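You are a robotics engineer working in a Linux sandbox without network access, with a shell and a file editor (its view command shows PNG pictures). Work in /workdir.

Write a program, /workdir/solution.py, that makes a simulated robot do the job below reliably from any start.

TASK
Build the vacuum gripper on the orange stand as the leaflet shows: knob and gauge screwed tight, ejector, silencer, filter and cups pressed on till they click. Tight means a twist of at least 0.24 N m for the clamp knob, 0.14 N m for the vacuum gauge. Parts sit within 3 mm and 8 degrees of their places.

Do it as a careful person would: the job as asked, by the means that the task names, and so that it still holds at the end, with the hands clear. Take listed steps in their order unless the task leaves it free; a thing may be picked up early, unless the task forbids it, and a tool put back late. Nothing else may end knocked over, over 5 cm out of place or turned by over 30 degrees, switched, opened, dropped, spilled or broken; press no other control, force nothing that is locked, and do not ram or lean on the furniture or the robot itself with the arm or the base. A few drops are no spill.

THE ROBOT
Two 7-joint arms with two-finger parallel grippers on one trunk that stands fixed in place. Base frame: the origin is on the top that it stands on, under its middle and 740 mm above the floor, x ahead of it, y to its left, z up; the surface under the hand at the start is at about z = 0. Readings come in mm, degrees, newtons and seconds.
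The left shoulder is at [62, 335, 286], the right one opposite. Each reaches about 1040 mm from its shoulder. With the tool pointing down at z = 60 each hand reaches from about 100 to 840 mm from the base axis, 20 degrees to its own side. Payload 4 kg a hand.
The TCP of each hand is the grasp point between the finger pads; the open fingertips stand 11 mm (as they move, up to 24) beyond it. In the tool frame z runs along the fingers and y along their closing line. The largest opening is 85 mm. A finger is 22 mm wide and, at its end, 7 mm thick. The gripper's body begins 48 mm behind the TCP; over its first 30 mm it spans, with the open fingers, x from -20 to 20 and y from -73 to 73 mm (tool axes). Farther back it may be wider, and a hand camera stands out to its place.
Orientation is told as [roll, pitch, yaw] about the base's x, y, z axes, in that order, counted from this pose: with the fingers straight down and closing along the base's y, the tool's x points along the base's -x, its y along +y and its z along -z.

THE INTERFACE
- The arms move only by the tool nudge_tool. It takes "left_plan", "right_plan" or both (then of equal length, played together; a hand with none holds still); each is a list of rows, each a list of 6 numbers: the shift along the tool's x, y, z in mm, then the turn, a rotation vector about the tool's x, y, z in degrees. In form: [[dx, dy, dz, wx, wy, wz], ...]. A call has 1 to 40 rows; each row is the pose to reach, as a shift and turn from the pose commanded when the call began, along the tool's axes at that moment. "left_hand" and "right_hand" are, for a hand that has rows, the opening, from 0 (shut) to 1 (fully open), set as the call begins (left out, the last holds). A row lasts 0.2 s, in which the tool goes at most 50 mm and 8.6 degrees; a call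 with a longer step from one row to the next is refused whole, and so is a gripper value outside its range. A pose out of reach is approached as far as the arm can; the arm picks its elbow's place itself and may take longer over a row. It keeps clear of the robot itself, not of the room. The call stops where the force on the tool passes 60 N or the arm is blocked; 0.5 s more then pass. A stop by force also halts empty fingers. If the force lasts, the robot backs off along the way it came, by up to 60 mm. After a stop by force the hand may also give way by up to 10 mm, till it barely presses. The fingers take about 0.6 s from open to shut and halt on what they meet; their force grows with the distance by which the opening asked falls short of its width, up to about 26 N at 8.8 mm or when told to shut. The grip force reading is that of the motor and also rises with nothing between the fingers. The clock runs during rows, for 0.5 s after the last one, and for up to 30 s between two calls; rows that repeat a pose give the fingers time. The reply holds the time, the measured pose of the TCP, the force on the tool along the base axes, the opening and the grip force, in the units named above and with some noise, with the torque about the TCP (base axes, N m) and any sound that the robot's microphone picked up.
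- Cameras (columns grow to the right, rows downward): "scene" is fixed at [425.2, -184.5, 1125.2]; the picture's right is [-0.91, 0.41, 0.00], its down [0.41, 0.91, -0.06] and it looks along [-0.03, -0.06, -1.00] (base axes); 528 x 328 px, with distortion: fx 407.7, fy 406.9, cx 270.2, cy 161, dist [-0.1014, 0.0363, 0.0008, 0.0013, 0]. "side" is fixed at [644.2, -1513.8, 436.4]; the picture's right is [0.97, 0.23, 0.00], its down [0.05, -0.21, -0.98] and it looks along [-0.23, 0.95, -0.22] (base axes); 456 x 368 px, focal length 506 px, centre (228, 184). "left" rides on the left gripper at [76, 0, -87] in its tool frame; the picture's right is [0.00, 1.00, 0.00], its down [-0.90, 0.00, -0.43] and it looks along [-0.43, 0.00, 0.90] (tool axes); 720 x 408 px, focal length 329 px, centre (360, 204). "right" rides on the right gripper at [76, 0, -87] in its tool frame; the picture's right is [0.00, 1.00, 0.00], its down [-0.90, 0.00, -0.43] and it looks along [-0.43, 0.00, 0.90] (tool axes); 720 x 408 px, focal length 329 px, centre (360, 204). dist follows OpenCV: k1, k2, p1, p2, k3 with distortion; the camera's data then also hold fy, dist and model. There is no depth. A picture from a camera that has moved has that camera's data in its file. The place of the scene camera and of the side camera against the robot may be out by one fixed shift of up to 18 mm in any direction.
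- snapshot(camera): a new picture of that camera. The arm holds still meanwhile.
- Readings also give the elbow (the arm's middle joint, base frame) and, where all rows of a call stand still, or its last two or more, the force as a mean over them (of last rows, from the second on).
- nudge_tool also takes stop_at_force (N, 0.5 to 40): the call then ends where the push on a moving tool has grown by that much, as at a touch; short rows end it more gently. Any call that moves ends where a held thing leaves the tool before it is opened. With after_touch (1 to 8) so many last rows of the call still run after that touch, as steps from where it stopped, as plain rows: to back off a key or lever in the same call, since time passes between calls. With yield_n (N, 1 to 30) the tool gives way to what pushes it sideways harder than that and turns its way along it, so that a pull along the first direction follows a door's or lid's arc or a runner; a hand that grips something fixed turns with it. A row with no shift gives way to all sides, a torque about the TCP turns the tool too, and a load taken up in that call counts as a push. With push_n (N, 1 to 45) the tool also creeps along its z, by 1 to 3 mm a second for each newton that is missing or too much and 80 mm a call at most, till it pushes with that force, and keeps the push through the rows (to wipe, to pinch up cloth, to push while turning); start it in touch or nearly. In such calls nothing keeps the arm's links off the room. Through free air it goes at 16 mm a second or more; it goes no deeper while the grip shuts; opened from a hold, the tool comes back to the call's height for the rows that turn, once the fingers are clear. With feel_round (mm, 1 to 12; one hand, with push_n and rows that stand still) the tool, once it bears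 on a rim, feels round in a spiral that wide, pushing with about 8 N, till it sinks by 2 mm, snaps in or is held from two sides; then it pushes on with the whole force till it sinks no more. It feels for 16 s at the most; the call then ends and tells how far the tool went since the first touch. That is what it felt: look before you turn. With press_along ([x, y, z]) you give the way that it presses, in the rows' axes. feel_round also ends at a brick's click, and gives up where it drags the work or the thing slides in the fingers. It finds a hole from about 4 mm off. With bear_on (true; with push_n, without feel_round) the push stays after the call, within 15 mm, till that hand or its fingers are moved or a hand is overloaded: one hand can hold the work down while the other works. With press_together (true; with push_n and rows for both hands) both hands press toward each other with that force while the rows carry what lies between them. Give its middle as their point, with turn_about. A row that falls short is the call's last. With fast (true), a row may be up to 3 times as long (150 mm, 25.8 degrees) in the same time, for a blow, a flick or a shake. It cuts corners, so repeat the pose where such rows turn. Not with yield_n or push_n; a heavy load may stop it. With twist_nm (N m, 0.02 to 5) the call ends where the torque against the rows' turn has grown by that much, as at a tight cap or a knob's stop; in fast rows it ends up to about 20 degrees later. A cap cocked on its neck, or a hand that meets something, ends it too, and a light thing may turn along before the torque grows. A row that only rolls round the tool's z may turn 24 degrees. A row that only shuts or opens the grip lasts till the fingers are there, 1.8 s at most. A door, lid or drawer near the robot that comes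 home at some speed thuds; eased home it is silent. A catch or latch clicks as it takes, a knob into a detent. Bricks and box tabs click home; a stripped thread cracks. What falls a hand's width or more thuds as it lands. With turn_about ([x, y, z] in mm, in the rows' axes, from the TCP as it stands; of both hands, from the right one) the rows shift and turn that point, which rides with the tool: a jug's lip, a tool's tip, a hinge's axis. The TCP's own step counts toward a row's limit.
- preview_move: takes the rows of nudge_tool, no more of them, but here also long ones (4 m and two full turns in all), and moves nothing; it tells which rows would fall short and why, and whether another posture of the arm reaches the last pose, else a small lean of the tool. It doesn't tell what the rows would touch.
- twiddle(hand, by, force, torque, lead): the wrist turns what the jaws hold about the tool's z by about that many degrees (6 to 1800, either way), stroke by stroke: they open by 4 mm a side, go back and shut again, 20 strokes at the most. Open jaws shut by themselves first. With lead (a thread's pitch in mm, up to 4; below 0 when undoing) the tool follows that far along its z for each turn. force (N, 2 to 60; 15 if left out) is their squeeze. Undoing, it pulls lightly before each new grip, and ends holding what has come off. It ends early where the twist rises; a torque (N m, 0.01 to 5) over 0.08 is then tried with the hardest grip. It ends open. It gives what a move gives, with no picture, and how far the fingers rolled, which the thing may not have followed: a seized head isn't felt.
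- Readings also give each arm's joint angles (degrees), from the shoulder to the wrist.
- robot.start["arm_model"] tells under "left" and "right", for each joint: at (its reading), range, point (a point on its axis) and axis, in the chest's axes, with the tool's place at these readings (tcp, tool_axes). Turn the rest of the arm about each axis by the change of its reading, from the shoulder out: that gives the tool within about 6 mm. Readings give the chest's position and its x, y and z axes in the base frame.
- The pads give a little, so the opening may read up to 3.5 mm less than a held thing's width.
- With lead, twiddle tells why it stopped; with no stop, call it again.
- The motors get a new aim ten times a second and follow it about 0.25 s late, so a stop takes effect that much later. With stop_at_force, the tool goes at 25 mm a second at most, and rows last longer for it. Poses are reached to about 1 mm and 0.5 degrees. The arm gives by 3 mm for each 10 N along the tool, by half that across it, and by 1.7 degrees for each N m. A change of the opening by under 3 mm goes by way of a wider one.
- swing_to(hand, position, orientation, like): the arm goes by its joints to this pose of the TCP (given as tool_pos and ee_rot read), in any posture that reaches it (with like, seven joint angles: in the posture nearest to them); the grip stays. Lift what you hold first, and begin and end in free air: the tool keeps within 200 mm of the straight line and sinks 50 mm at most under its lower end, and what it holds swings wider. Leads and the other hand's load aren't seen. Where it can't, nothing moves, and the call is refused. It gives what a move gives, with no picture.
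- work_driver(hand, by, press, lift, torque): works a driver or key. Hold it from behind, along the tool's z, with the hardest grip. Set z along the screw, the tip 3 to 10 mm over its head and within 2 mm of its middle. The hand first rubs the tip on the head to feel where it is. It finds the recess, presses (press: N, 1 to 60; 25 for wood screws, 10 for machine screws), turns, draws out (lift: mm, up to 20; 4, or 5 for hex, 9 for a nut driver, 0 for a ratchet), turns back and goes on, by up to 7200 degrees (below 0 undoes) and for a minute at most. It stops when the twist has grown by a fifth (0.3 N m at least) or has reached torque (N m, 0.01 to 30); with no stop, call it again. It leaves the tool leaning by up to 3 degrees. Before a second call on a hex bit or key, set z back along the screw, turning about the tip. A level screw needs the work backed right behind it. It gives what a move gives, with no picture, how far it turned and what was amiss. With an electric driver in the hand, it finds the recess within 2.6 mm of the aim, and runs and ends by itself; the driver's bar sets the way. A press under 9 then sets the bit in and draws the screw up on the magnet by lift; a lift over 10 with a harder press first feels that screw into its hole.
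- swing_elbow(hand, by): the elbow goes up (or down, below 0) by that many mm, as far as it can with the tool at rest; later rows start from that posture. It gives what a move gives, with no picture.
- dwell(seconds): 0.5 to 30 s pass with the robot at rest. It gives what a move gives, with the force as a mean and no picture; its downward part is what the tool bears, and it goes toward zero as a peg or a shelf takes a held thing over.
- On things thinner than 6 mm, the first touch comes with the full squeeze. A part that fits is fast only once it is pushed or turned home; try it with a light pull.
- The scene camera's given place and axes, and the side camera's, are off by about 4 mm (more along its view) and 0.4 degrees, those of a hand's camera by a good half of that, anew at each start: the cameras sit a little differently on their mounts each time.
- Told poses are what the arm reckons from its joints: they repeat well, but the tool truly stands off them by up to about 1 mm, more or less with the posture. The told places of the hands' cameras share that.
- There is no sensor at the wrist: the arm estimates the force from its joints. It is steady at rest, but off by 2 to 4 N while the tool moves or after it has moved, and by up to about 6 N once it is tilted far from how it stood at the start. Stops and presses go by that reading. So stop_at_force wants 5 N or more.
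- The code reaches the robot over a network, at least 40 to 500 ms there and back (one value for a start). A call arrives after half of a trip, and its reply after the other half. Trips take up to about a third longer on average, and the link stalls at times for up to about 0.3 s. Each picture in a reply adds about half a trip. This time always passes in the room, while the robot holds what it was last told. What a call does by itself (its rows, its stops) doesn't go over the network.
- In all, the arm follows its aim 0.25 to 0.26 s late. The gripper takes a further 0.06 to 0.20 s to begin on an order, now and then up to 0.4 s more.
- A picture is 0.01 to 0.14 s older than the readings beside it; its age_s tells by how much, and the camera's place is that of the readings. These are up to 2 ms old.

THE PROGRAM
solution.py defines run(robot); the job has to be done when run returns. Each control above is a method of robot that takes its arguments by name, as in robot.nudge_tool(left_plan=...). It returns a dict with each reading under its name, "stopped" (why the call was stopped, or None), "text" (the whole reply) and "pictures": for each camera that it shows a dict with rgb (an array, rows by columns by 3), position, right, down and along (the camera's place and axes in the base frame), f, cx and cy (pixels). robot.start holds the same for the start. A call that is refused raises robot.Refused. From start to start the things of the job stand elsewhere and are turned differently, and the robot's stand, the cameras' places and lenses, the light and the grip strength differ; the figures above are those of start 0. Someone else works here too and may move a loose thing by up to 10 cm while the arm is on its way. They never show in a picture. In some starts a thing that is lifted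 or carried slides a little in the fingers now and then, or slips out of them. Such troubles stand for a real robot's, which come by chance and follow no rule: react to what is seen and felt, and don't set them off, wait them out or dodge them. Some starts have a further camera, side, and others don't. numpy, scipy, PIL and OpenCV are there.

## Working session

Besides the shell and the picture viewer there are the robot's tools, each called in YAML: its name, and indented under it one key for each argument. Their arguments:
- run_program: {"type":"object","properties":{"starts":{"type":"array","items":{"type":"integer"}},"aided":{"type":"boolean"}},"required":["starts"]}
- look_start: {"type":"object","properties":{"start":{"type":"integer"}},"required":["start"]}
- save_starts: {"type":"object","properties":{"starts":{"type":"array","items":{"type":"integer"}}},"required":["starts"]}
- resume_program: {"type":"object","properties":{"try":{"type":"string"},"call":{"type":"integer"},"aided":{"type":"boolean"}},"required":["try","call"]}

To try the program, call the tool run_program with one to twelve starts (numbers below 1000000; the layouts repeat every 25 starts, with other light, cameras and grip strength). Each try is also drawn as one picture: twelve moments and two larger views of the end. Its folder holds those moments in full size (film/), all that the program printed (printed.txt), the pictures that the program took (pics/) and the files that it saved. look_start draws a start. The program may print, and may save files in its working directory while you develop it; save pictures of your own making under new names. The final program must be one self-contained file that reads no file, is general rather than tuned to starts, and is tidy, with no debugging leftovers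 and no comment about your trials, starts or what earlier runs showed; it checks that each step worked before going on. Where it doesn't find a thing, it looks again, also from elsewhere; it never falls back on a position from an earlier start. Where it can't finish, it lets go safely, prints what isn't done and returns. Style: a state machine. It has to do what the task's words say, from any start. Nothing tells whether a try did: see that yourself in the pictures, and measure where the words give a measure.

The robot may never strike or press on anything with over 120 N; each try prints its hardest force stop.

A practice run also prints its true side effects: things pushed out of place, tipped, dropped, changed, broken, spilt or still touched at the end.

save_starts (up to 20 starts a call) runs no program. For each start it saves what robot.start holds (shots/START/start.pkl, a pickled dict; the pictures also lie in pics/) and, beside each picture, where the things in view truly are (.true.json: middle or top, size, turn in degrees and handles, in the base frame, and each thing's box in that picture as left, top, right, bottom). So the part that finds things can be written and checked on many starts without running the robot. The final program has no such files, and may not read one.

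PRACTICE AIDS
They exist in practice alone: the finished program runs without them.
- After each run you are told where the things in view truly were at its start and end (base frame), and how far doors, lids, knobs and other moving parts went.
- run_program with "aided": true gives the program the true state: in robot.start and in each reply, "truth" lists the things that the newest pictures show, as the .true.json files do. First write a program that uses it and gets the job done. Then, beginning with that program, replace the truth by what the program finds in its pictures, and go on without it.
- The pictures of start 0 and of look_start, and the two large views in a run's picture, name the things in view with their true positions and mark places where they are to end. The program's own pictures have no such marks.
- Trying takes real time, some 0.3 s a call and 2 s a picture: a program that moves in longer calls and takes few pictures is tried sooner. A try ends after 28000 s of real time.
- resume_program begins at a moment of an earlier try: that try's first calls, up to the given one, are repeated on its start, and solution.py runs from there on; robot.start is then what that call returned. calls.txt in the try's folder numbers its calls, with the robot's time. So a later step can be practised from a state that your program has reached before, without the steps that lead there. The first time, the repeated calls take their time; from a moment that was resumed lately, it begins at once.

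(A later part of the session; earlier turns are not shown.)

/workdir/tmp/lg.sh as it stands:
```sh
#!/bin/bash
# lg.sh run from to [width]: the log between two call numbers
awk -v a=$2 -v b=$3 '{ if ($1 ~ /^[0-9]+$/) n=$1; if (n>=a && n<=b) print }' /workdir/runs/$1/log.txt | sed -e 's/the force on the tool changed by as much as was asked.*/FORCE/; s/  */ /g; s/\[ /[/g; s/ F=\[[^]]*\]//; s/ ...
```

run_program:
  starts: [607,608,609,610,611,612,614,615,617,618,620,621]

```text
start 607: the program ran to its end; ended at 1396 s after 494 calls; force stops 0; side effects: none; picture: runs/028_start607/film.png
truly, at the start (base frame, mm): adapter plate middle [213.0, -107.0, 6.0], turned -67.0 degrees; gripper frame middle [236.0, 77.0, 29.0], turned 116.0 degrees; washer middle [251.0, -199.0, 15.0], turned -95.0 degrees; stem sleeve middle [374.0, 267.0, 18.0], turned 32.0 degrees; stem sleeve middle [282.0, -94.0, 18.0], turned -138.0 degrees; stem sleeve middle [436.0, -18.0, 8.0], turned 88.0 degrees; stem sleeve middle [345.0, -88.0, 18.0], turned 172.0 degrees; clamp knob middle [289.0, -479.0, 8.0], turned -132.0 degrees; vacuum gauge middle [529.0, -483.0, 14.0], turned -11.0 degrees; ejector middle [273.0, -295.0, 17.0], turned 169.0 degrees; silencer middle [389.0, -293.0, 12.0], turned 52.0 degrees; air filter middle [393.0, -354.0, 25.0], turned -92.0 degrees; suction cup middle [452.0, -144.0, 14.0], turned 92.0 degrees; suction cup middle [447.0, -208.0, 14.0], turned -10.0 degrees; suction cup middle [254.0, -560.0, 14.0], turned 180.0 degrees; suction cup middle [408.0, -432.0, 23.0], turned -122.0 degrees
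truly, at the end (base frame, mm): adapter plate middle [352.0, -200.0, 46.0], turned -90.0 degrees; gripper frame middle [352.0, -200.0, 81.0], turned -90.0 degrees; washer middle [352.0, -200.0, 66.0], turned -95.0 degrees; stem sleeve middle [400.0, -288.0, 82.0], turned -127.0 degrees; stem sleeve middle [399.0, -112.0, 82.0], turned 27.0 degrees; stem sleeve middle [304.0, -113.0, 82.0], turned 158.0 degrees; stem sleeve middle [305.0, -288.0, 82.0], turned 142.0 degrees; clamp knob middle [352.0, -200.0, 76.0], turned -147.0 degrees; vacuum gauge middle [352.0, -258.0, 78.0], turned 131.0 degrees; ejector middle [352.0, -154.0, 81.0], turned -131.0 degrees; silencer middle [352.0, -154.0, 102.0], turned 53.0 degrees; air filter middle [352.0, -112.0, 80.0], turned -77.0 degrees; suction cup middle [304.0, -112.0, 114.0], turned -133.0 degrees; suction cup middle [400.0, -288.0, 114.0], turned -161.0 degrees; suction cup middle [400.0, -112.0, 114.0], turned -60.0 degrees; suction cup middle [304.0, -288.0, 114.0], turned 14.0 degrees
carry: the left hand fell short of its pose
set_down: the suction cup isn't as it was
The adapter plate is on.
The gripper frame is on.
The washer is on.
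The clamp knob is on.
The vacuum gauge is on.
The ejector is on.
The silencer is on.
The air filter is on.
The stem sleeve is on.
The stem sleeve is on.
The stem sleeve is on.
The stem sleeve is on.
The suction cup is on.
The suction cup is on.
The suction cup is on.
The suction cup is on.
The vacuum gripper is built.

start 608: the program ran to its end; ended at 1861 s after 660 calls; force stops 0; side effects: none; picture: runs/028_start608/film.png
truly, at the start (base frame, mm): adapter plate middle [200.0, -378.0, 6.0], turned -121.0 degrees; gripper frame middle [166.0, 146.0, 29.0], turned 40.0 degrees; washer middle [207.0, -283.0, 15.0], turned -61.0 degrees; stem sleeve middle [210.0, -99.0, 18.0], turned 132.0 degrees; stem sleeve middle [575.0, 216.0, 18.0], turned 134.0 degrees; stem sleeve middle [339.0, 322.0, 18.0], turned 23.0 degrees; stem sleeve middle [270.0, -183.0, 26.0], turned 171.0 degrees; clamp knob middle [178.0, -172.0, 8.0], turned -2.0 degrees; vacuum gauge middle [311.0, -253.0, 14.0], turned -176.0 degrees; ejector middle [124.0, -33.0, 17.0], turned 128.0 degrees; silencer middle [412.0, -95.0, 12.0], turned 179.0 degrees; air filter middle [397.0, -267.0, 16.0], turned -66.0 degrees; suction cup middle [97.0, -241.0, 14.0], turned -49.0 degrees; suction cup middle [456.0, -562.0, 14.0], turned 71.0 degrees; suction cup middle [322.0, -318.0, 23.0], turned -147.0 degrees; suction cup middle [202.0, -456.0, 14.0], turned 129.0 degrees
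truly, at the end (base frame, mm): adapter plate middle [302.0, -150.0, 46.0], turned -90.0 degrees; gripper frame middle [303.0, -149.0, 81.0], turned -90.0 degrees; washer middle [303.0, -150.0, 66.0], turned -61.0 degrees; stem sleeve middle [255.0, -238.0, 82.0], turned 131.0 degrees; stem sleeve middle [255.0, -62.0, 82.0], turned -90.0 degrees; stem sleeve middle [351.0, -61.0, 82.0], turned 24.0 degrees; stem sleeve middle [350.0, -237.0, 82.0], turned -24.0 degrees; clamp knob middle [302.0, -150.0, 76.0], turned -19.0 degrees; vacuum gauge middle [303.0, -207.0, 78.0], turned -44.0 degrees; ejector middle [303.0, -103.0, 81.0], turned 38.0 degrees; silencer middle [303.0, -103.0, 102.0], turned 179.0 degrees; air filter middle [303.0, -61.0, 80.0], turned -66.0 degrees; suction cup middle [351.0, -237.0, 114.0], turned 71.0 degrees; suction cup middle [351.0, -61.0, 114.0], turned 71.0 degrees; suction cup middle [255.0, -237.0, 114.0], turned 77.0 degrees; suction cup middle [255.0, -61.0, 114.0], turned 166.0 degrees
carry: the adapter plate has slipped out of the fingers
carry: the adapter plate has slipped out of the fingers
approach: the adapter plate isn't as it was
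approach: the adapter plate isn't as it was
approach: the adapter plate isn't as it was
approach: the adapter plate isn't as it was
approach: the adapter plate isn't as it was
approach: the adapter plate isn't as it was
approach: the adapter plate isn't as it was
The adapter plate is on.
The gripper frame is on.
The washer is on.
The clamp knob is on.
The vacuum gauge is on.
The ejector is on.
The silencer is on.
The air filter is on.
The stem sleeve is on.
The stem sleeve is on.
The stem sleeve is on.
approach: the stem sleeve isn't as it was
The stem sleeve is on.
The suction cup is on.
The suction cup is on.
The suction cup is on.
The suction cup is on.
The vacuum gripper is built.

start 609: the program ran to its end; ended at 1083 s after 374 calls; force stops 0; side effects: none; picture: runs/028_start609/film.png
truly, at the start (base frame, mm): adapter plate middle [331.0, -92.0, 6.0], turned -114.0 degrees; gripper frame middle [237.0, 186.0, 29.0], turned -16.0 degrees; washer middle [210.0, -291.0, 15.0], turned -83.0 degrees; stem sleeve middle [405.0, -76.0, 18.0], turned 167.0 degrees; stem sleeve middle [459.0, -39.0, 18.0], turned 18.0 degrees; stem sleeve middle [272.0, 18.0, 18.0], turned 108.0 degrees; stem sleeve middle [245.0, -169.0, 18.0], turned 92.0 degrees; clamp knob middle [167.0, -211.0, 8.0], turned -1.0 degrees; vacuum gauge middle [238.0, -483.0, 14.0], turned 128.0 degrees; ejector middle [467.0, -349.0, 11.0], turned 88.0 degrees; silencer middle [283.0, -302.0, 12.0], turned 34.0 degrees; air filter middle [419.0, -555.0, 10.0], turned 177.0 degrees; suction cup middle [255.0, -589.0, 14.0], turned -120.0 degrees; suction cup middle [438.0, -264.0, 14.0], turned 121.0 degrees; suction cup middle [536.0, -445.0, 14.0], turned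 -6.0 degrees; suction cup middle [221.0, -363.0, 14.0], turned 27.0 degrees
truly, at the end (base frame, mm): adapter plate middle [352.0, -200.0, 46.0], turned -90.0 degrees; gripper frame middle [352.0, -200.0, 81.0], turned -90.0 degrees; washer middle [330.0, -213.0, 66.0], turned -41.0 degrees; stem sleeve middle [230.0, -60.0, 18.0], turned 168.0 degrees; stem sleeve middle [459.0, -39.0, 18.0], turned 18.0 degrees; stem sleeve middle [272.0, 18.0, 18.0], turned 108.0 degrees; stem sleeve middle [245.0, -169.0, 18.0], turned 92.0 degrees; clamp knob middle [167.0, -211.0, 8.0], turned -1.0 degrees; vacuum gauge middle [238.0, -483.0, 14.0], turned 128.0 degrees; ejector middle [470.0, -420.0, 11.0], turned -2.0 degrees; silencer middle [252.0, -220.0, 12.0], turned 6.0 degrees; air filter middle [419.0, -555.0, 10.0], turned 177.0 degrees; suction cup middle [255.0, -589.0, 14.0], turned -120.0 degrees; suction cup middle [454.0, -220.0, 14.0], turned 121.0 degrees; suction cup middle [536.0, -445.0, 14.0], turned -6.0 degrees; suction cup middle [221.0, -363.0, 14.0], turned 27.0 degrees
The adapter plate is on.
The gripper frame is on.
verify: the washer isn't at its place
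Not done: washer, clamp knob, vacuum gauge, ejector, silencer, air filter, stem sleeve, stem sleeve, stem sleeve, stem sleeve, suction cup, suction cup, suction cup, suction cup.

start 610: the program ran to its end; ended at 1433 s after 525 calls; force stops 0; side effects: none; picture: runs/028_start610/film.png
truly, at the start (base frame, mm): adapter plate middle [388.0, -287.0, 6.0], turned 120.0 degrees; gripper frame middle [213.0, 133.0, 29.0], turned -165.0 degrees; washer middle [249.0, -300.0, 15.0], turned -86.0 degrees; stem sleeve middle [279.0, -72.0, 18.0], turned -112.0 degrees; stem sleeve middle [393.0, -181.0, 26.0], turned 65.0 degrees; stem sleeve middle [213.0, -68.0, 18.0], turned 178.0 degrees; stem sleeve middle [319.0, -232.0, 26.0], turned -110.0 degrees; clamp knob middle [236.0, -157.0, 8.0], turned -73.0 degrees; vacuum gauge middle [331.0, -634.0, 14.0], turned -122.0 degrees; ejector middle [273.0, -234.0, 17.0], turned 104.0 degrees; silencer middle [580.0, -520.0, 12.0], turned 178.0 degrees; air filter middle [179.0, -277.0, 16.0], turned 0.0 degrees; suction cup middle [283.0, -438.0, 14.0], turned -140.0 degrees; suction cup middle [442.0, -187.0, 14.0], turned -153.0 degrees; suction cup middle [148.0, -417.0, 14.0], turned -145.0 degrees; suction cup middle [479.0, -444.0, 14.0], turned 161.0 degrees
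truly, at the end (base frame, mm): adapter plate middle [352.0, -200.0, 46.0], turned -90.0 degrees; gripper frame middle [352.0, -200.0, 81.0], turned -90.0 degrees; washer middle [353.0, -200.0, 66.0], turned -88.0 degrees; stem sleeve middle [400.0, -113.0, 82.0], turned 24.0 degrees; stem sleeve middle [399.0, -288.0, 82.0], turned -7.0 degrees; stem sleeve middle [304.0, -112.0, 82.0], turned 44.0 degrees; stem sleeve middle [304.0, -288.0, 82.0], turned 154.0 degrees; clamp knob middle [352.0, -200.0, 76.0], turned -92.0 degrees; vacuum gauge middle [352.0, -258.0, 78.0], turned 49.0 degrees; ejector middle [352.0, -154.0, 81.0], turned -151.0 degrees; silencer middle [352.0, -154.0, 102.0], turned 178.0 degrees; air filter middle [352.0, -112.0, 80.0], turned 28.0 degrees; suction cup middle [400.0, -112.0, 114.0], turned 115.0 degrees; suction cup middle [400.0, -288.0, 114.0], turned 57.0 degrees; suction cup middle [304.0, -112.0, 114.0], turned -144.0 degrees; suction cup middle [304.0, -288.0, 114.0], turned -64.0 degrees
carry: the air filter has slipped out of the fingers
The adapter plate is on.
grasp: the gripper frame has slipped out of the fingers
The gripper frame is on.
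The washer is on.
The clamp knob is on.
The vacuum gauge is on.
The ejector is on.
The silencer is on.
The air filter is on.
The stem sleeve is on.
The stem sleeve is on.
The stem sleeve is on.
The stem sleeve is on.
The suction cup is on.
The suction cup is on.
The suction cup is on.
The suction cup is on.
The vacuum gripper is built.

start 611: the program ran to its end; ended at 1556 s after 531 calls; force stops 0; side effects: none; picture: runs/028_start611/film.png
truly, at the start (base frame, mm): adapter plate middle [162.0, -135.0, 6.0], turned 57.0 degrees; gripper frame middle [123.0, 182.0, 29.0], turned 173.0 degrees; washer middle [178.0, -276.0, 15.0], turned -64.0 degrees; stem sleeve middle [218.0, -68.0, 18.0], turned -124.0 degrees; stem sleeve middle [354.0, -42.0, 18.0], turned -40.0 degrees; stem sleeve middle [409.0, -38.0, 18.0], turned -34.0 degrees; stem sleeve middle [431.0, 301.0, 18.0], turned -140.0 degrees; clamp knob middle [213.0, -437.0, 8.0], turned -153.0 degrees; vacuum gauge middle [475.0, -546.0, 14.0], turned 165.0 degrees; ejector middle [241.0, -225.0, 11.0], turned 164.0 degrees; silencer middle [402.0, -552.0, 12.0], turned 42.0 degrees; air filter middle [452.0, -406.0, 16.0], turned -76.0 degrees; suction cup middle [273.0, -253.0, 14.0], turned -62.0 degrees; suction cup middle [400.0, -170.0, 14.0], turned -68.0 degrees; suction cup middle [440.0, -476.0, 14.0], turned -104.0 degrees; suction cup middle [131.0, -451.0, 14.0], turned -171.0 degrees
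truly, at the end (base frame, mm): adapter plate middle [303.0, -150.0, 46.0], turned -90.0 degrees; gripper frame middle [303.0, -150.0, 81.0], turned -90.0 degrees; washer middle [303.0, -150.0, 66.0], turned 30.0 degrees; stem sleeve middle [350.0, -62.0, 82.0], turned 56.0 degrees; stem sleeve middle [350.0, -237.0, 82.0], turned -160.0 degrees; stem sleeve middle [255.0, -237.0, 82.0], turned -34.0 degrees; stem sleeve middle [255.0, -62.0, 82.0], turned -140.0 degrees; clamp knob middle [302.0, -150.0, 76.0], turned -141.0 degrees; vacuum gauge middle [303.0, -208.0, 78.0], turned -24.0 degrees; ejector middle [303.0, -104.0, 81.0], turned -45.0 degrees; silencer middle [303.0, -104.0, 102.0], turned 43.0 degrees; air filter middle [303.0, -62.0, 80.0], turned 105.0 degrees; suction cup middle [255.0, -238.0, 114.0], turned -62.0 degrees; suction cup middle [351.0, -238.0, 114.0], turned 128.0 degrees; suction cup middle [351.0, -62.0, 114.0], turned -104.0 degrees; suction cup middle [255.0, -62.0, 114.0], turned -126.0 degrees
grasp: the washer has slipped out of the fingers
The adapter plate is on.
The gripper frame is on.
The washer is on.
The clamp knob is on.
The vacuum gauge is on.
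The ejector is on.
The silencer is on.
The air filter is on.
The stem sleeve is on.
The stem sleeve is on.
The stem sleeve is on.
The stem sleeve is on.
The suction cup is on.
The suction cup is on.
The suction cup is on.
The suction cup is on.
The vacuum gripper is built.

start 612: the program ran to its end; ended at 1416 s after 492 calls; force stops 0; side effects: none; picture: runs/028_start612/film.png
truly, at the start (base frame, mm): adapter plate middle [386.0, 67.0, 6.0], turned -19.0 degrees; gripper frame middle [155.0, 145.0, 29.0], turned 177.0 degrees; washer middle [247.0, -207.0, 15.0], turned -107.0 degrees; stem sleeve middle [371.0, 181.0, 27.0], turned 179.0 degrees; stem sleeve middle [448.0, -145.0, 18.0], turned -136.0 degrees; stem sleeve middle [267.0, 7.0, 18.0], turned -89.0 degrees; stem sleeve middle [451.0, 359.0, 18.0], turned 143.0 degrees; clamp knob middle [193.0, -342.0, 8.0], turned 171.0 degrees; vacuum gauge middle [485.0, -549.0, 14.0], turned -149.0 degrees; ejector middle [389.0, -291.0, 26.0], turned -27.0 degrees; silencer middle [116.0, -406.0, 12.0], turned -128.0 degrees; air filter middle [566.0, -397.0, 16.0], turned -8.0 degrees; suction cup middle [318.0, -539.0, 14.0], turned 97.0 degrees; suction cup middle [405.0, -29.0, 14.0], turned 35.0 degrees; suction cup middle [289.0, -362.0, 14.0], turned 167.0 degrees; suction cup middle [518.0, -307.0, 14.0], turned -46.0 degrees
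truly, at the end (base frame, mm): adapter plate middle [353.0, -100.0, 46.0], turned -90.0 degrees; gripper frame middle [352.0, -100.0, 81.0], turned -90.0 degrees; washer middle [352.0, -100.0, 66.0], turned -107.0 degrees; stem sleeve middle [304.0, -13.0, 82.0], turned 175.0 degrees; stem sleeve middle [304.0, -188.0, 82.0], turned -136.0 degrees; stem sleeve middle [400.0, -188.0, 82.0], turned 56.0 degrees; stem sleeve middle [400.0, -13.0, 82.0], turned -51.0 degrees; clamp knob middle [352.0, -100.0, 76.0], turned -179.0 degrees; vacuum gauge middle [352.0, -158.0, 78.0], turned 22.0 degrees; ejector middle [352.0, -54.0, 81.0], turned 33.0 degrees; silencer middle [352.0, -54.0, 102.0], turned -128.0 degrees; air filter middle [352.0, -12.0, 80.0], turned 7.0 degrees; suction cup middle [304.0, -188.0, 114.0], turned -129.0 degrees; suction cup middle [400.0, -188.0, 114.0], turned -55.0 degrees; suction cup middle [304.0, -12.0, 114.0], turned 32.0 degrees; suction cup middle [400.0, -12.0, 114.0], turned -151.0 degrees
The adapter plate is on.
The gripper frame is on.
The washer is on.
The clamp knob is on.
The vacuum gauge is on.
The ejector is on.
The silencer is on.
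The air filter is on.
The stem sleeve is on.
The stem sleeve is on.
The stem sleeve is on.
The stem sleeve is on.
The suction cup is on.
The suction cup is on.
The suction cup is on.
The suction cup is on.
The vacuum gripper is built.

start 614: the program ran to its end; ended at 1386 s after 534 calls; force stops 0; side effects: none; picture: runs/028_start614/film.png
truly, at the start (base frame, mm): adapter plate middle [186.0, 40.0, 6.0], turned -161.0 degrees; gripper frame middle [238.0, 211.0, 29.0], turned 74.0 degrees; washer middle [220.0, -171.0, 15.0], turned -105.0 degrees; stem sleeve middle [466.0, -50.0, 18.0], turned 70.0 degrees; stem sleeve middle [236.0, -7.0, 8.0], turned 27.0 degrees; stem sleeve middle [430.0, -171.0, 18.0], turned 40.0 degrees; stem sleeve middle [448.0, 297.0, 27.0], turned 139.0 degrees; clamp knob middle [345.0, -26.0, 8.0], turned -58.0 degrees; vacuum gauge middle [306.0, -383.0, 14.0], turned 131.0 degrees; ejector middle [258.0, -255.0, 17.0], turned -84.0 degrees; silencer middle [440.0, -525.0, 12.0], turned 122.0 degrees; air filter middle [311.0, -191.0, 16.0], turned 68.0 degrees; suction cup middle [86.0, -138.0, 14.0], turned 168.0 degrees; suction cup middle [282.0, -491.0, 14.0], turned 140.0 degrees; suction cup middle [512.0, -322.0, 14.0], turned 7.0 degrees; suction cup middle [380.0, -383.0, 23.0], turned -122.0 degrees
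truly, at the end (base frame, mm): adapter plate middle [352.0, -100.0, 46.0], turned -90.0 degrees; gripper frame middle [353.0, -99.0, 81.0], turned -90.0 degrees; washer middle [352.0, -100.0, 66.0], turned -105.0 degrees; stem sleeve middle [401.0, -187.0, 82.0], turned -111.0 degrees; stem sleeve middle [304.0, -187.0, 82.0], turned 39.0 degrees; stem sleeve middle [401.0, -12.0, 82.0], turned -55.0 degrees; clamp knob middle [352.0, -100.0, 76.0], turned -78.0 degrees; vacuum gauge middle [353.0, -157.0, 78.0], turned 136.0 degrees; ejector middle [353.0, -53.0, 81.0], turned -85.0 degrees; silencer middle [353.0, -53.0, 102.0], turned 122.0 degrees; air filter middle [353.0, -11.0, 80.0], turned 84.0 degrees; suction cup middle [401.0, -187.0, 114.0], turned -43.0 degrees; suction cup middle [305.0, -12.0, 114.0], turned 35.0 degrees; suction cup middle [401.0, -11.0, 114.0], turned 112.0 degrees; suction cup middle [305.0, -188.0, 114.0], turned -32.0 degrees
The adapter plate is on.
The gripper frame is on.
The washer is on.
The clamp knob is on.
The vacuum gauge is on.
The ejector is on.
The silencer is on.
The air filter is on.
The stem sleeve is on.
The stem sleeve is on.
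The stem sleeve is on.
carry: the stem sleeve has slipped out of the fingers
verify: the stem sleeve isn't at its place
carry: the stem sleeve has slipped out of the fingers
The stem sleeve is on.
The suction cup is on.
The suction cup is on.
The suction cup is on.
The suction cup is on.
The vacuum gripper is built.

start 615: the program ran to its end; ended at 1169 s after 471 calls; force stops 0; side effects: none; picture: runs/028_start615/film.png
truly, at the start (base frame, mm): adapter plate middle [329.0, -51.0, 6.0], turned 138.0 degrees; gripper frame middle [182.0, 123.0, 29.0], turned -126.0 degrees; washer middle [287.0, -290.0, 15.0], turned -58.0 degrees; stem sleeve middle [497.0, 228.0, 18.0], turned -27.0 degrees; stem sleeve middle [436.0, 303.0, 18.0], turned -109.0 degrees; stem sleeve middle [355.0, -302.0, 18.0], turned -116.0 degrees; stem sleeve middle [413.0, 184.0, 27.0], turned 54.0 degrees; clamp knob middle [312.0, -125.0, 8.0], turned -13.0 degrees; vacuum gauge middle [508.0, -421.0, 14.0], turned 6.0 degrees; ejector middle [432.0, -91.0, 17.0], turned -157.0 degrees; silencer middle [207.0, -168.0, 12.0], turned 31.0 degrees; air filter middle [225.0, -226.0, 16.0], turned 49.0 degrees; suction cup middle [434.0, -400.0, 23.0], turned 7.0 degrees; suction cup middle [443.0, -284.0, 14.0], turned -20.0 degrees; suction cup middle [452.0, -230.0, 14.0], turned -87.0 degrees; suction cup middle [254.0, -378.0, 14.0], turned 16.0 degrees
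truly, at the end (base frame, mm): adapter plate middle [352.0, -200.0, 46.0], turned -90.0 degrees; gripper frame middle [352.0, -200.0, 81.0], turned -90.0 degrees; washer middle [352.0, -200.0, 66.0], turned -24.0 degrees; stem sleeve middle [304.0, -288.0, 82.0], turned 108.0 degrees; stem sleeve middle [305.0, -112.0, 82.0], turned 116.0 degrees; stem sleeve middle [400.0, -288.0, 82.0], turned 155.0 degrees; stem sleeve middle [400.0, -113.0, 82.0], turned -126.0 degrees; clamp knob middle [352.0, -200.0, 76.0], turned -27.0 degrees; vacuum gauge middle [352.0, -258.0, 78.0], turned 175.0 degrees; ejector middle [353.0, -154.0, 81.0], turned -157.0 degrees; silencer middle [353.0, -154.0, 102.0], turned 31.0 degrees; air filter middle [353.0, -112.0, 80.0], turned 109.0 degrees; suction cup middle [401.0, -112.0, 114.0], turned 7.0 degrees; suction cup middle [400.0, -288.0, 114.0], turned 50.0 degrees; suction cup middle [304.0, -288.0, 114.0], turned -87.0 degrees; suction cup middle [305.0, -112.0, 114.0], turned -121.0 degrees
grasp: the fingers shut to 0 mm, which is not the washer
The adapter plate is on.
The gripper frame is on.
The washer is on.
The clamp knob is on.
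The vacuum gauge is on.
The ejector is on.
The silencer is on.
The air filter is on.
The stem sleeve is on.
The stem sleeve is on.
The stem sleeve is on.
The stem sleeve is on.
The suction cup is on.
The suction cup is on.
The suction cup is on.
The suction cup is on.
The vacuum gripper is built.

start 617: the program ran to its end; ended at 1455 s after 536 calls; force stops 0; side effects: none; picture: runs/028_start617/film.png
truly, at the start (base frame, mm): adapter plate middle [268.0, 43.0, 6.0], turned 151.0 degrees; gripper frame middle [254.0, 198.0, 29.0], turned -17.0 degrees; washer middle [242.0, -154.0, 15.0], turned -76.0 degrees; stem sleeve middle [449.0, 295.0, 18.0], turned -54.0 degrees; stem sleeve middle [463.0, 41.0, 8.0], turned -143.0 degrees; stem sleeve middle [416.0, -44.0, 18.0], turned 90.0 degrees; stem sleeve middle [386.0, 10.0, 18.0], turned 55.0 degrees; clamp knob middle [226.0, -317.0, 8.0], turned 111.0 degrees; vacuum gauge middle [208.0, -475.0, 14.0], turned -159.0 degrees; ejector middle [326.0, -488.0, 17.0], turned -155.0 degrees; silencer middle [162.0, -305.0, 12.0], turned 157.0 degrees; air filter middle [613.0, -296.0, 16.0], turned 6.0 degrees; suction cup middle [162.0, -193.0, 14.0], turned -117.0 degrees; suction cup middle [319.0, -206.0, 14.0], turned 161.0 degrees; suction cup middle [252.0, -44.0, 14.0], turned -56.0 degrees; suction cup middle [420.0, -193.0, 14.0], turned 111.0 degrees
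truly, at the end (base frame, mm): adapter plate middle [352.0, -100.0, 46.0], turned -90.0 degrees; gripper frame middle [353.0, -100.0, 81.0], turned -90.0 degrees; washer middle [352.0, -100.0, 66.0], turned -76.0 degrees; stem sleeve middle [304.0, -188.0, 82.0], turned -54.0 degrees; stem sleeve middle [305.0, -13.0, 82.0], turned -112.0 degrees; stem sleeve middle [400.0, -13.0, 82.0], turned 76.0 degrees; stem sleeve middle [400.0, -188.0, 82.0], turned -126.0 degrees; clamp knob middle [352.0, -100.0, 76.0], turned 94.0 degrees; vacuum gauge middle [353.0, -158.0, 78.0], turned 45.0 degrees; ejector middle [353.0, -54.0, 81.0], turned -154.0 degrees; silencer middle [353.0, -54.0, 102.0], turned 71.0 degrees; air filter middle [353.0, -12.0, 80.0], turned 6.0 degrees; suction cup middle [401.0, -12.0, 114.0], turned 47.0 degrees; suction cup middle [305.0, -12.0, 114.0], turned 3.0 degrees; suction cup middle [401.0, -188.0, 114.0], turned 5.0 degrees; suction cup middle [305.0, -188.0, 114.0], turned 110.0 degrees
grasp: the fingers shut to 0 mm, which is not the adapter plate
The adapter plate is on.
The gripper frame is on.
approach: the washer isn't as it was
The washer is on.
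The clamp knob is on.
The vacuum gauge is on.
The ejector is on.
The silencer is on.
The air filter is on.
The stem sleeve is on.
The stem sleeve is on.
The stem sleeve is on.
The stem sleeve is on.
The suction cup is on.
The suction cup is on.
The suction cup is on.
The suction cup is on.
The vacuum gripper is built.

start 618: the program ran to its end; ended at 1187 s after 491 calls; force stops 0; side effects: none; picture: runs/028_start618/film.png
truly, at the start (base frame, mm): adapter plate middle [307.0, -217.0, 6.0], turned 66.0 degrees; gripper frame middle [444.0, 356.0, 29.0], turned -30.0 degrees; washer middle [202.0, 158.0, 15.0], turned -118.0 degrees; stem sleeve middle [425.0, 169.0, 18.0], turned 78.0 degrees; stem sleeve middle [241.0, 272.0, 18.0], turned -143.0 degrees; stem sleeve middle [652.0, 277.0, 18.0], turned -156.0 degrees; stem sleeve middle [290.0, 140.0, 26.0], turned -85.0 degrees; clamp knob middle [81.0, 92.0, 8.0], turned 75.0 degrees; vacuum gauge middle [125.0, -68.0, 23.0], turned -68.0 degrees; ejector middle [343.0, -15.0, 17.0], turned 54.0 degrees; silencer middle [158.0, 79.0, 12.0], turned 69.0 degrees; air filter middle [285.0, -27.0, 16.0], turned 75.0 degrees; suction cup middle [382.0, 42.0, 14.0], turned -137.0 degrees; suction cup middle [429.0, 96.0, 14.0], turned -32.0 degrees; suction cup middle [257.0, 102.0, 22.0], turned -131.0 degrees; suction cup middle [22.0, -93.0, 14.0], turned 102.0 degrees
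truly, at the end (base frame, mm): gripper frame middle [320.0, 104.0, 81.0], turned -135.0 degrees; washer middle [319.0, 104.0, 66.0], turned -115.0 degrees; stem sleeve middle [416.0, 133.0, 82.0], turned -132.0 degrees; stem sleeve middle [224.0, 76.0, 82.0], turned 159.0 degrees; stem sleeve middle [348.0, 200.0, 82.0], turned 24.0 degrees; stem sleeve middle [292.0, 9.0, 82.0], turned -173.0 degrees; clamp knob middle [320.0, 105.0, 76.0], turned 58.0 degrees; vacuum gauge middle [279.0, 63.0, 78.0], turned -16.0 degrees; ejector middle [352.0, 137.0, 81.0], turned 54.0 degrees; silencer middle [352.0, 137.0, 102.0], turned 70.0 degrees; air filter middle [382.0, 167.0, 80.0], turned -150.0 degrees; suction cup middle [416.0, 133.0, 114.0], turned 58.0 degrees; suction cup middle [292.0, 8.0, 114.0], turned 148.0 degrees; suction cup middle [224.0, 76.0, 114.0], turned 169.0 degrees; suction cup middle [348.0, 201.0, 114.0], turned -48.0 degrees
The adapter plate is on.
The gripper frame is on.
grasp: the fingers shut to 0 mm, which is not the washer
The washer is on.
The clamp knob is on.
The vacuum gauge is on.
The ejector is on.
The silencer is on.
The air filter is on.
The stem sleeve is on.
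The stem sleeve is on.
The stem sleeve is on.
The stem sleeve is on.
The suction cup is on.
The suction cup is on.
The suction cup is on.
The suction cup is on.
The vacuum gripper is built.

start 620: the program ran to its end; ended at 1123 s after 400 calls; force stops 0; side effects: none; picture: runs/028_start620/film.png
truly, at the start (base frame, mm): adapter plate middle [286.0, -281.0, 6.0], turned 47.0 degrees; gripper frame middle [125.0, -120.0, 29.0], turned -152.0 degrees; washer middle [375.0, -334.0, 15.0], turned -43.0 degrees; stem sleeve middle [215.0, 6.0, 18.0], turned 125.0 degrees; stem sleeve middle [232.0, 186.0, 18.0], turned -138.0 degrees; stem sleeve middle [375.0, -15.0, 18.0], turned -156.0 degrees; stem sleeve middle [378.0, -253.0, 18.0], turned -111.0 degrees; clamp knob middle [445.0, -90.0, 8.0], turned -83.0 degrees; vacuum gauge middle [395.0, -421.0, 14.0], turned -62.0 degrees; ejector middle [632.0, -569.0, 17.0], turned -82.0 degrees; silencer middle [546.0, -522.0, 12.0], turned -128.0 degrees; air filter middle [537.0, -190.0, 16.0], turned 14.0 degrees; suction cup middle [454.0, -342.0, 14.0], turned -39.0 degrees; suction cup middle [300.0, -208.0, 14.0], turned 149.0 degrees; suction cup middle [608.0, -237.0, 14.0], turned 143.0 degrees; suction cup middle [547.0, -451.0, 14.0], turned -99.0 degrees
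truly, at the end (base frame, mm): adapter plate middle [390.0, -175.0, 46.0], turned -45.0 degrees; gripper frame middle [391.0, -175.0, 81.0], turned -45.0 degrees; washer middle [390.0, -176.0, 66.0], turned -43.0 degrees; stem sleeve middle [362.0, -79.0, 82.0], turned -40.0 degrees; stem sleeve middle [295.0, -147.0, 82.0], turned -107.0 degrees; stem sleeve middle [486.0, -203.0, 82.0], turned 145.0 degrees; stem sleeve middle [419.0, -271.0, 82.0], turned 23.0 degrees; clamp knob middle [390.0, -175.0, 76.0], turned -101.0 degrees; vacuum gauge middle [432.0, -216.0, 78.0], turned 106.0 degrees; ejector middle [358.0, -143.0, 81.0], turned -83.0 degrees; silencer middle [358.0, -143.0, 102.0], turned -127.0 degrees; air filter middle [328.0, -113.0, 80.0], turned 73.0 degrees; suction cup middle [362.0, -79.0, 114.0], turned 171.0 degrees; suction cup middle [487.0, -203.0, 114.0], turned 74.0 degrees; suction cup middle [294.0, -147.0, 114.0], turned -113.0 degrees; suction cup middle [419.0, -271.0, 114.0], turned 82.0 degrees
The adapter plate is on.
The gripper frame is on.
The washer is on.
The clamp knob is on.
The vacuum gauge is on.
The ejector is on.
The silencer is on.
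The air filter is on.
The stem sleeve is on.
The stem sleeve is on.
The stem sleeve is on.
The stem sleeve is on.
The suction cup is on.
The suction cup is on.
The suction cup is on.
The suction cup is on.
The vacuum gripper is built.

start 621: the program ran to its end; ended at 1517 s after 564 calls; force stops 0; side effects: none; picture: runs/028_start621/film.png
truly, at the start (base frame, mm): adapter plate middle [248.0, -434.0, 6.0], turned 161.0 degrees; gripper frame middle [161.0, 131.0, 29.0], turned -159.0 degrees; washer middle [256.0, -170.0, 15.0], turned -98.0 degrees; stem sleeve middle [446.0, -39.0, 18.0], turned -170.0 degrees; stem sleeve middle [443.0, 48.0, 27.0], turned 174.0 degrees; stem sleeve middle [382.0, 401.0, 18.0], turned -21.0 degrees; stem sleeve middle [365.0, 304.0, 18.0], turned -127.0 degrees; clamp knob middle [349.0, -9.0, 8.0], turned -78.0 degrees; vacuum gauge middle [164.0, -331.0, 14.0], turned 179.0 degrees; ejector middle [162.0, -28.0, 17.0], turned -39.0 degrees; silencer middle [487.0, -410.0, 12.0], turned 168.0 degrees; air filter middle [501.0, -355.0, 16.0], turned -27.0 degrees; suction cup middle [391.0, -63.0, 22.0], turned -96.0 degrees; suction cup middle [556.0, -424.0, 14.0], turned 6.0 degrees; suction cup middle [170.0, -233.0, 14.0], turned -25.0 degrees; suction cup middle [331.0, -504.0, 14.0], turned 173.0 degrees
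truly, at the end (base frame, mm): adapter plate middle [353.0, -100.0, 46.0], turned -90.0 degrees; gripper frame middle [353.0, -100.0, 81.0], turned -90.0 degrees; washer middle [353.0, -100.0, 66.0], turned -103.0 degrees; stem sleeve middle [305.0, -12.0, 82.0], turned -169.0 degrees; stem sleeve middle [401.0, -187.0, 82.0], turned 17.0 degrees; stem sleeve middle [400.0, -12.0, 82.0], turned 127.0 degrees; stem sleeve middle [305.0, -188.0, 82.0], turned 173.0 degrees; clamp knob middle [352.0, -100.0, 76.0], turned -170.0 degrees; vacuum gauge middle [353.0, -158.0, 78.0], turned -41.0 degrees; ejector middle [352.0, -54.0, 81.0], turned -44.0 degrees; silencer middle [352.0, -54.0, 102.0], turned 169.0 degrees; air filter middle [352.0, -12.0, 80.0], turned -12.0 degrees; suction cup middle [401.0, -188.0, 114.0], turned 40.0 degrees; suction cup middle [304.0, -12.0, 114.0], turned -58.0 degrees; suction cup middle [400.0, -12.0, 114.0], turned 140.0 degrees; suction cup middle [305.0, -188.0, 114.0], turned -52.0 degrees
The adapter plate is on.
The gripper frame is on.
The washer is on.
The clamp knob is on.
The vacuum gauge is on.
grasp: the fingers shut to 0 mm, which is not the ejector
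The ejector is on.
The silencer is on.
The air filter is on.
The stem sleeve is on.
The stem sleeve is on.
The stem sleeve is on.
The stem sleeve is on.
The suction cup is on.
carry: the suction cup has slipped out of the fingers
The suction cup is on.
The suction cup is on.
The suction cup is on.
The vacuum gripper is built.
```

```bash
cd /workdir && grep -n "^==" runs/028_start609/log.txt | awk '{printf "%s %s %s; ", $2,$4,$6}' | cut -c1-2500; echo; tmp/lg.sh 028_start609 95 150 200 | sed 's/ head pan.*\]//' | head -120
```

```text
survey 0, 0,; search 0, 44,; choose 0, 76,; approach 0, 76,; choose 0, 80,; grasp 0, 80,; carry 0, 84,; set_down 0, 87,; choose 0, 94,; approach 0, 94,; choose 0, 98,; grasp 0, 98,; carry 0, 102,; set_down 0, 105,; choose 0, 112,; approach 0, 112,; choose 0, 115,; grasp 0, 115,; carry 0, 119,; set_down 0, 123,; choose 0, 130,; approach 0, 130,; choose 0, 138,; grasp 0, 138,; carry 0, 142,; set_down 0, 145,; choose 0, 152,; approach 0, 152,; choose 0, 156,; grasp 0, 156,; carry 0, 160,; align 0, 163,; insert 0, 165,; verify 0, 167,; choose 1, 170,; approach 1, 170,; choose 1, 173,; grasp 1, 173,; carry 1, 177,; align 1, 183,; insert 1, 185,; verify 1, 187,; choose 2, 190,; approach 2, 190,; choose 2, 195,; grasp 2, 195,; carry 2, 199,; align 2, 203,; insert 2, 205,; verify 2, 208,; recover 2, 215,; choose 2, 216,; search 2, 216,; choose 2, 240,; search 2, 240,; choose 2, 277,; search 2, 277,; choose 2, 313,; search 2, 313,; choose 2, 346,; search 2, 346,; choose 2, 373,; 

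 95 swing l p=[313. -251.2 129.9] r=[0. -0.1 -179.8] w=56 [66. 53. 0. 56. -0. 72. -66.] 
 96 swing l p=[438.1 -263.6 92.6] r=[0. -0.1 -179.8] w=56 [58. 69. 1. 28. -1. 83. -57.] 
 97 nudge l p=[438.2 -264.3 92.8] r=[0. 0. -179.8] w=56 
 98 picture 28 left approach
== choose (step 0, call 98)
 plan left cup[435 -262 9]q0.82 slant 0 open 46 gap 10 -> [450. -220. 0.] cpu 1.6
== grasp (step 0, call 98)
 99 nudge l {'left_hand': 0.54} p=[435.4 -262.3 77.2] r=[-0.4 -0.3 -179.8] w=45.8 
 100 nudge l {'stop_at_force': 8} p=[435.2 -262.4 26.8] r=[-0.4 -0.3 -179.8] w=45.8 
 101 nudge l {'left_hand': 0} p=[435.2 -262.5 27.1] r=[-0.4 -0.3 -179.8] w=31.5 
 102 nudge l p=[435. -262.2 39.5] r=[-0.3 -0.2 -179.8] w=31.5 
== carry (step 0, call 102)
 103 nudge l p=[435.3 -262.5 99.7] r=[-0.3 -0.2 -179.8] w=31.5 
 104 swing l p=[450.4 -220.1 106.5] r=[-0.1 0. -179.9] w=31.5 [55. 61. 1. 42. -0. 77. -54.] 
 105 nudge l p=[450.1 -219.7 76.2] r=[-0.1 0. -179.9] w=31.5 
== set_down (step 0, call 105)
 106 picture 29 left set_down
 107 nudge l p=[450.3 -220.1 45.6] r=[-0.1 0.1 -179.9] w=31.5 
 108 nudge l {'stop_at_force': 6} p=[450.4 -220.2 27.1] r=[-0.1 0.1 -179.9] w=31.5 
 109 nudge l {'left_hand': 0.51} p=[450.3 -220.2 26.2] r=[-0.1 0.1 -179.9] w=43 
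 110 nudge l p=[450.3 -220.3 52.1] r=[0. 0.1 -179.9] w=43 
 111 nudge l {'left_hand': 0.66} p=[450.4 -220.4 93.6] r=[0. 0.1 -179.9] w=56.3 
 112 picture 30 left set_down
== choose (step 0, call 112)
 plan left ejector[467 -350 10]t90q0.77 slant 130 open 36 gap 10 -> [470.5 -403. 10.9] cpu 1
== approach (step 0, call 112)
 113 swing l p=[452.8 -349.4 98.5] r=[-0.2 40. 178. ] w=56.3 [74. 71. 1. 34. 40. 66. -86.] 
 114 nudge l p=[453.4 -349.3 88.9] r=[-0.2 40. 178. ] w=56.3 
 115 picture 31 left approach
== choose (step 0, call 115)
 plan left ejector[467 -348 10]t90q0.78 slant 130 open 36 gap 10 -> [470.5 -403. 10.9] cpu 0.5
== grasp (step 0, call 115)
 116 nudge l {'left_hand': 0.42} p=[453.1 -347.6 76.6] r=[-0.2 40. 178. ] w=36.4 
 117 nudge l {'stop_at_force': 8} p=[454. -346.9 26.9] r=[-0.2 40. 178. ] w=36.4 
 118 nudge l {'left_hand': 0} p=[453.9 -346.9 27.1] r=[-0.2 40. 178. ] w=21.3 
 119 nudge l p=[453.6 -346.8 38.8] r=[-0.2 40. 178.1] w=21.3 
== carry (step 0, call 119)
 120 nudge l p=[453.3 -346.9 88.1] r=[-0.2 39.9 178.1] w=21.3 
 121 swing l p=[432.4 -348.4 129.2] r=[-4.2 19.6 143.9] w=21.3 [66. 65. 0. 33. 14. 68. -35.] 
 122 swing l p=[470.4 -406.8 102. ] r=[0.1 40.2 88.3] w=21.3 [51. 67. -3. 44. -34. 42. 61.] 
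 123 nudge l p=[469.9 -406.1 72.1] r=[0. 40.2 88.2] w=21.3 
== set_down (step 0, call 123)
 124 picture 32 left set_down
 125 nudge l p=[470.4 -406.4 41.2] r=[0. 40.1 88.2] w=21.3 
 126 nudge l {'stop_at_force': 6} p=[470.7 -406.7 26.9] r=[0. 40.1 88.2] w=21.3 stopped in row 7 (left hand): FORCE
 127 nudge l {'left_hand': 0.39} p=[470.7 -406.6 26.7] r=[0. 40.1 88.2] w=33.2 
 128 nudge l p=[470.1 -406.8 52.5] r=[0. 40.1 88.1] w=33.6 
 129 nudge l {'left_hand': 0.66} p=[469.8 -406.3 89.7] r=[0. 40.1 88.2] w=56.3 
 130 picture 33 left set_down
== choose (step 0, call 130)
 plan right sleeve[405 -76 18]q0.79 slant 0 open 32 gap 10 -> [230. -60. 0.1] cpu 2.4
== approach (step 0, call 130)
 131 swing l p=[381.1 -249.5 130.6] r=[0. 40.1 88.1] w=56.3 [47. 43. -3. 94. -65. 27. 98.] 
 132 swing l p=[469.5 306.8 130.1] r=[7.6 12.6 164.1] w=56.3 [-6. 23. -1. 119. -22. 32. 41.] 
 133 swing l p=[149.2 574.1 479.9] r=[-0.2 -0.1 -110.2] w=56.3 [-68. -6. 2. 80. 0. 106. 0.] 
 134 nudge r {'right_hand': 0.66} p=[148.7 -574.3 480.1] r=[-0.2 0.2 109.9] w=56 
 135 swing r p=[476.6 -322.4 129.4] r=[0.2 0.1 106.6] w=56 [2. 27. 1. 107. -0. 46. -74.] 
 136 swing r p=[404.8 -75.2 102. ] r=[0.3 0. 104.9] w=56 [38. 31. 2. 107. -2. 42. -110.] 
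 137 nudge r p=[405.2 -75.3 102.2] r=[0.3 -0.1 104.9] w=56 
 138 picture 34 right approach
== choose (step 0, call 138)
 plan right sleeve[405 -76 18]q0.92 slant 0 open 32 gap 10 -> [230. -60. 0.1] cpu 1.4
== grasp (step 0, call 138)
 139 nudge r {'right_hand': 0.38} p=[404.5 -75.8 90. ] r=[0.3 -0.1 104.9] w=31.8 
 140 nudge r {'stop_at_force': 8} p=[404.8 -75.9 40.4] r=[0.3 -0.1 104.9] w=31.8 
 141 nudge r {'right_hand': 0} p=[404.8 -75.9 40.5] r=[-0.2 -0.3 104.9] w=17.1 
 142 nudge r p=[404.9 -76.1 52.4] r=[-0.2 -0.2 104.9] w=17.1 
== carry (step 0, call 142)
 143 nudge r p=[405.2 -76. 102. ] r=[-0.2 -0.2 104.9] w=17.1 
 144 swing r p=[230. -59.7 115.6] r=[0.2 0. 104.9] w=17.1 [59. 19. 2. 126. -1. 35. -131.] 
 145 nudge r p=[229.5 -59.9 84.6] r=[0.1 -0.1 104.9] w=17.1 
== set_down (step 0, call 145)
 146 picture 35 right set_down
 147 nudge r p=[229.7 -60.2 54.9] r=[0.1 0.3 104.9] w=17.1 
 148 nudge r {'stop_at_force': 6} p=[230.2 -59.4 40.3] r=[0. 0.4 104.9] w=17.1 stopped in row 7 (right hand): FORCE
 149 nudge r {'right_hand': 0.34} p=[230.2 -59.4 40.2] r=[0. 0.4 104.9] w=29 
 150 nudge r p=[229.9 -59.8 65.3] r=[-0.1 0.4 104.9] w=29 
```

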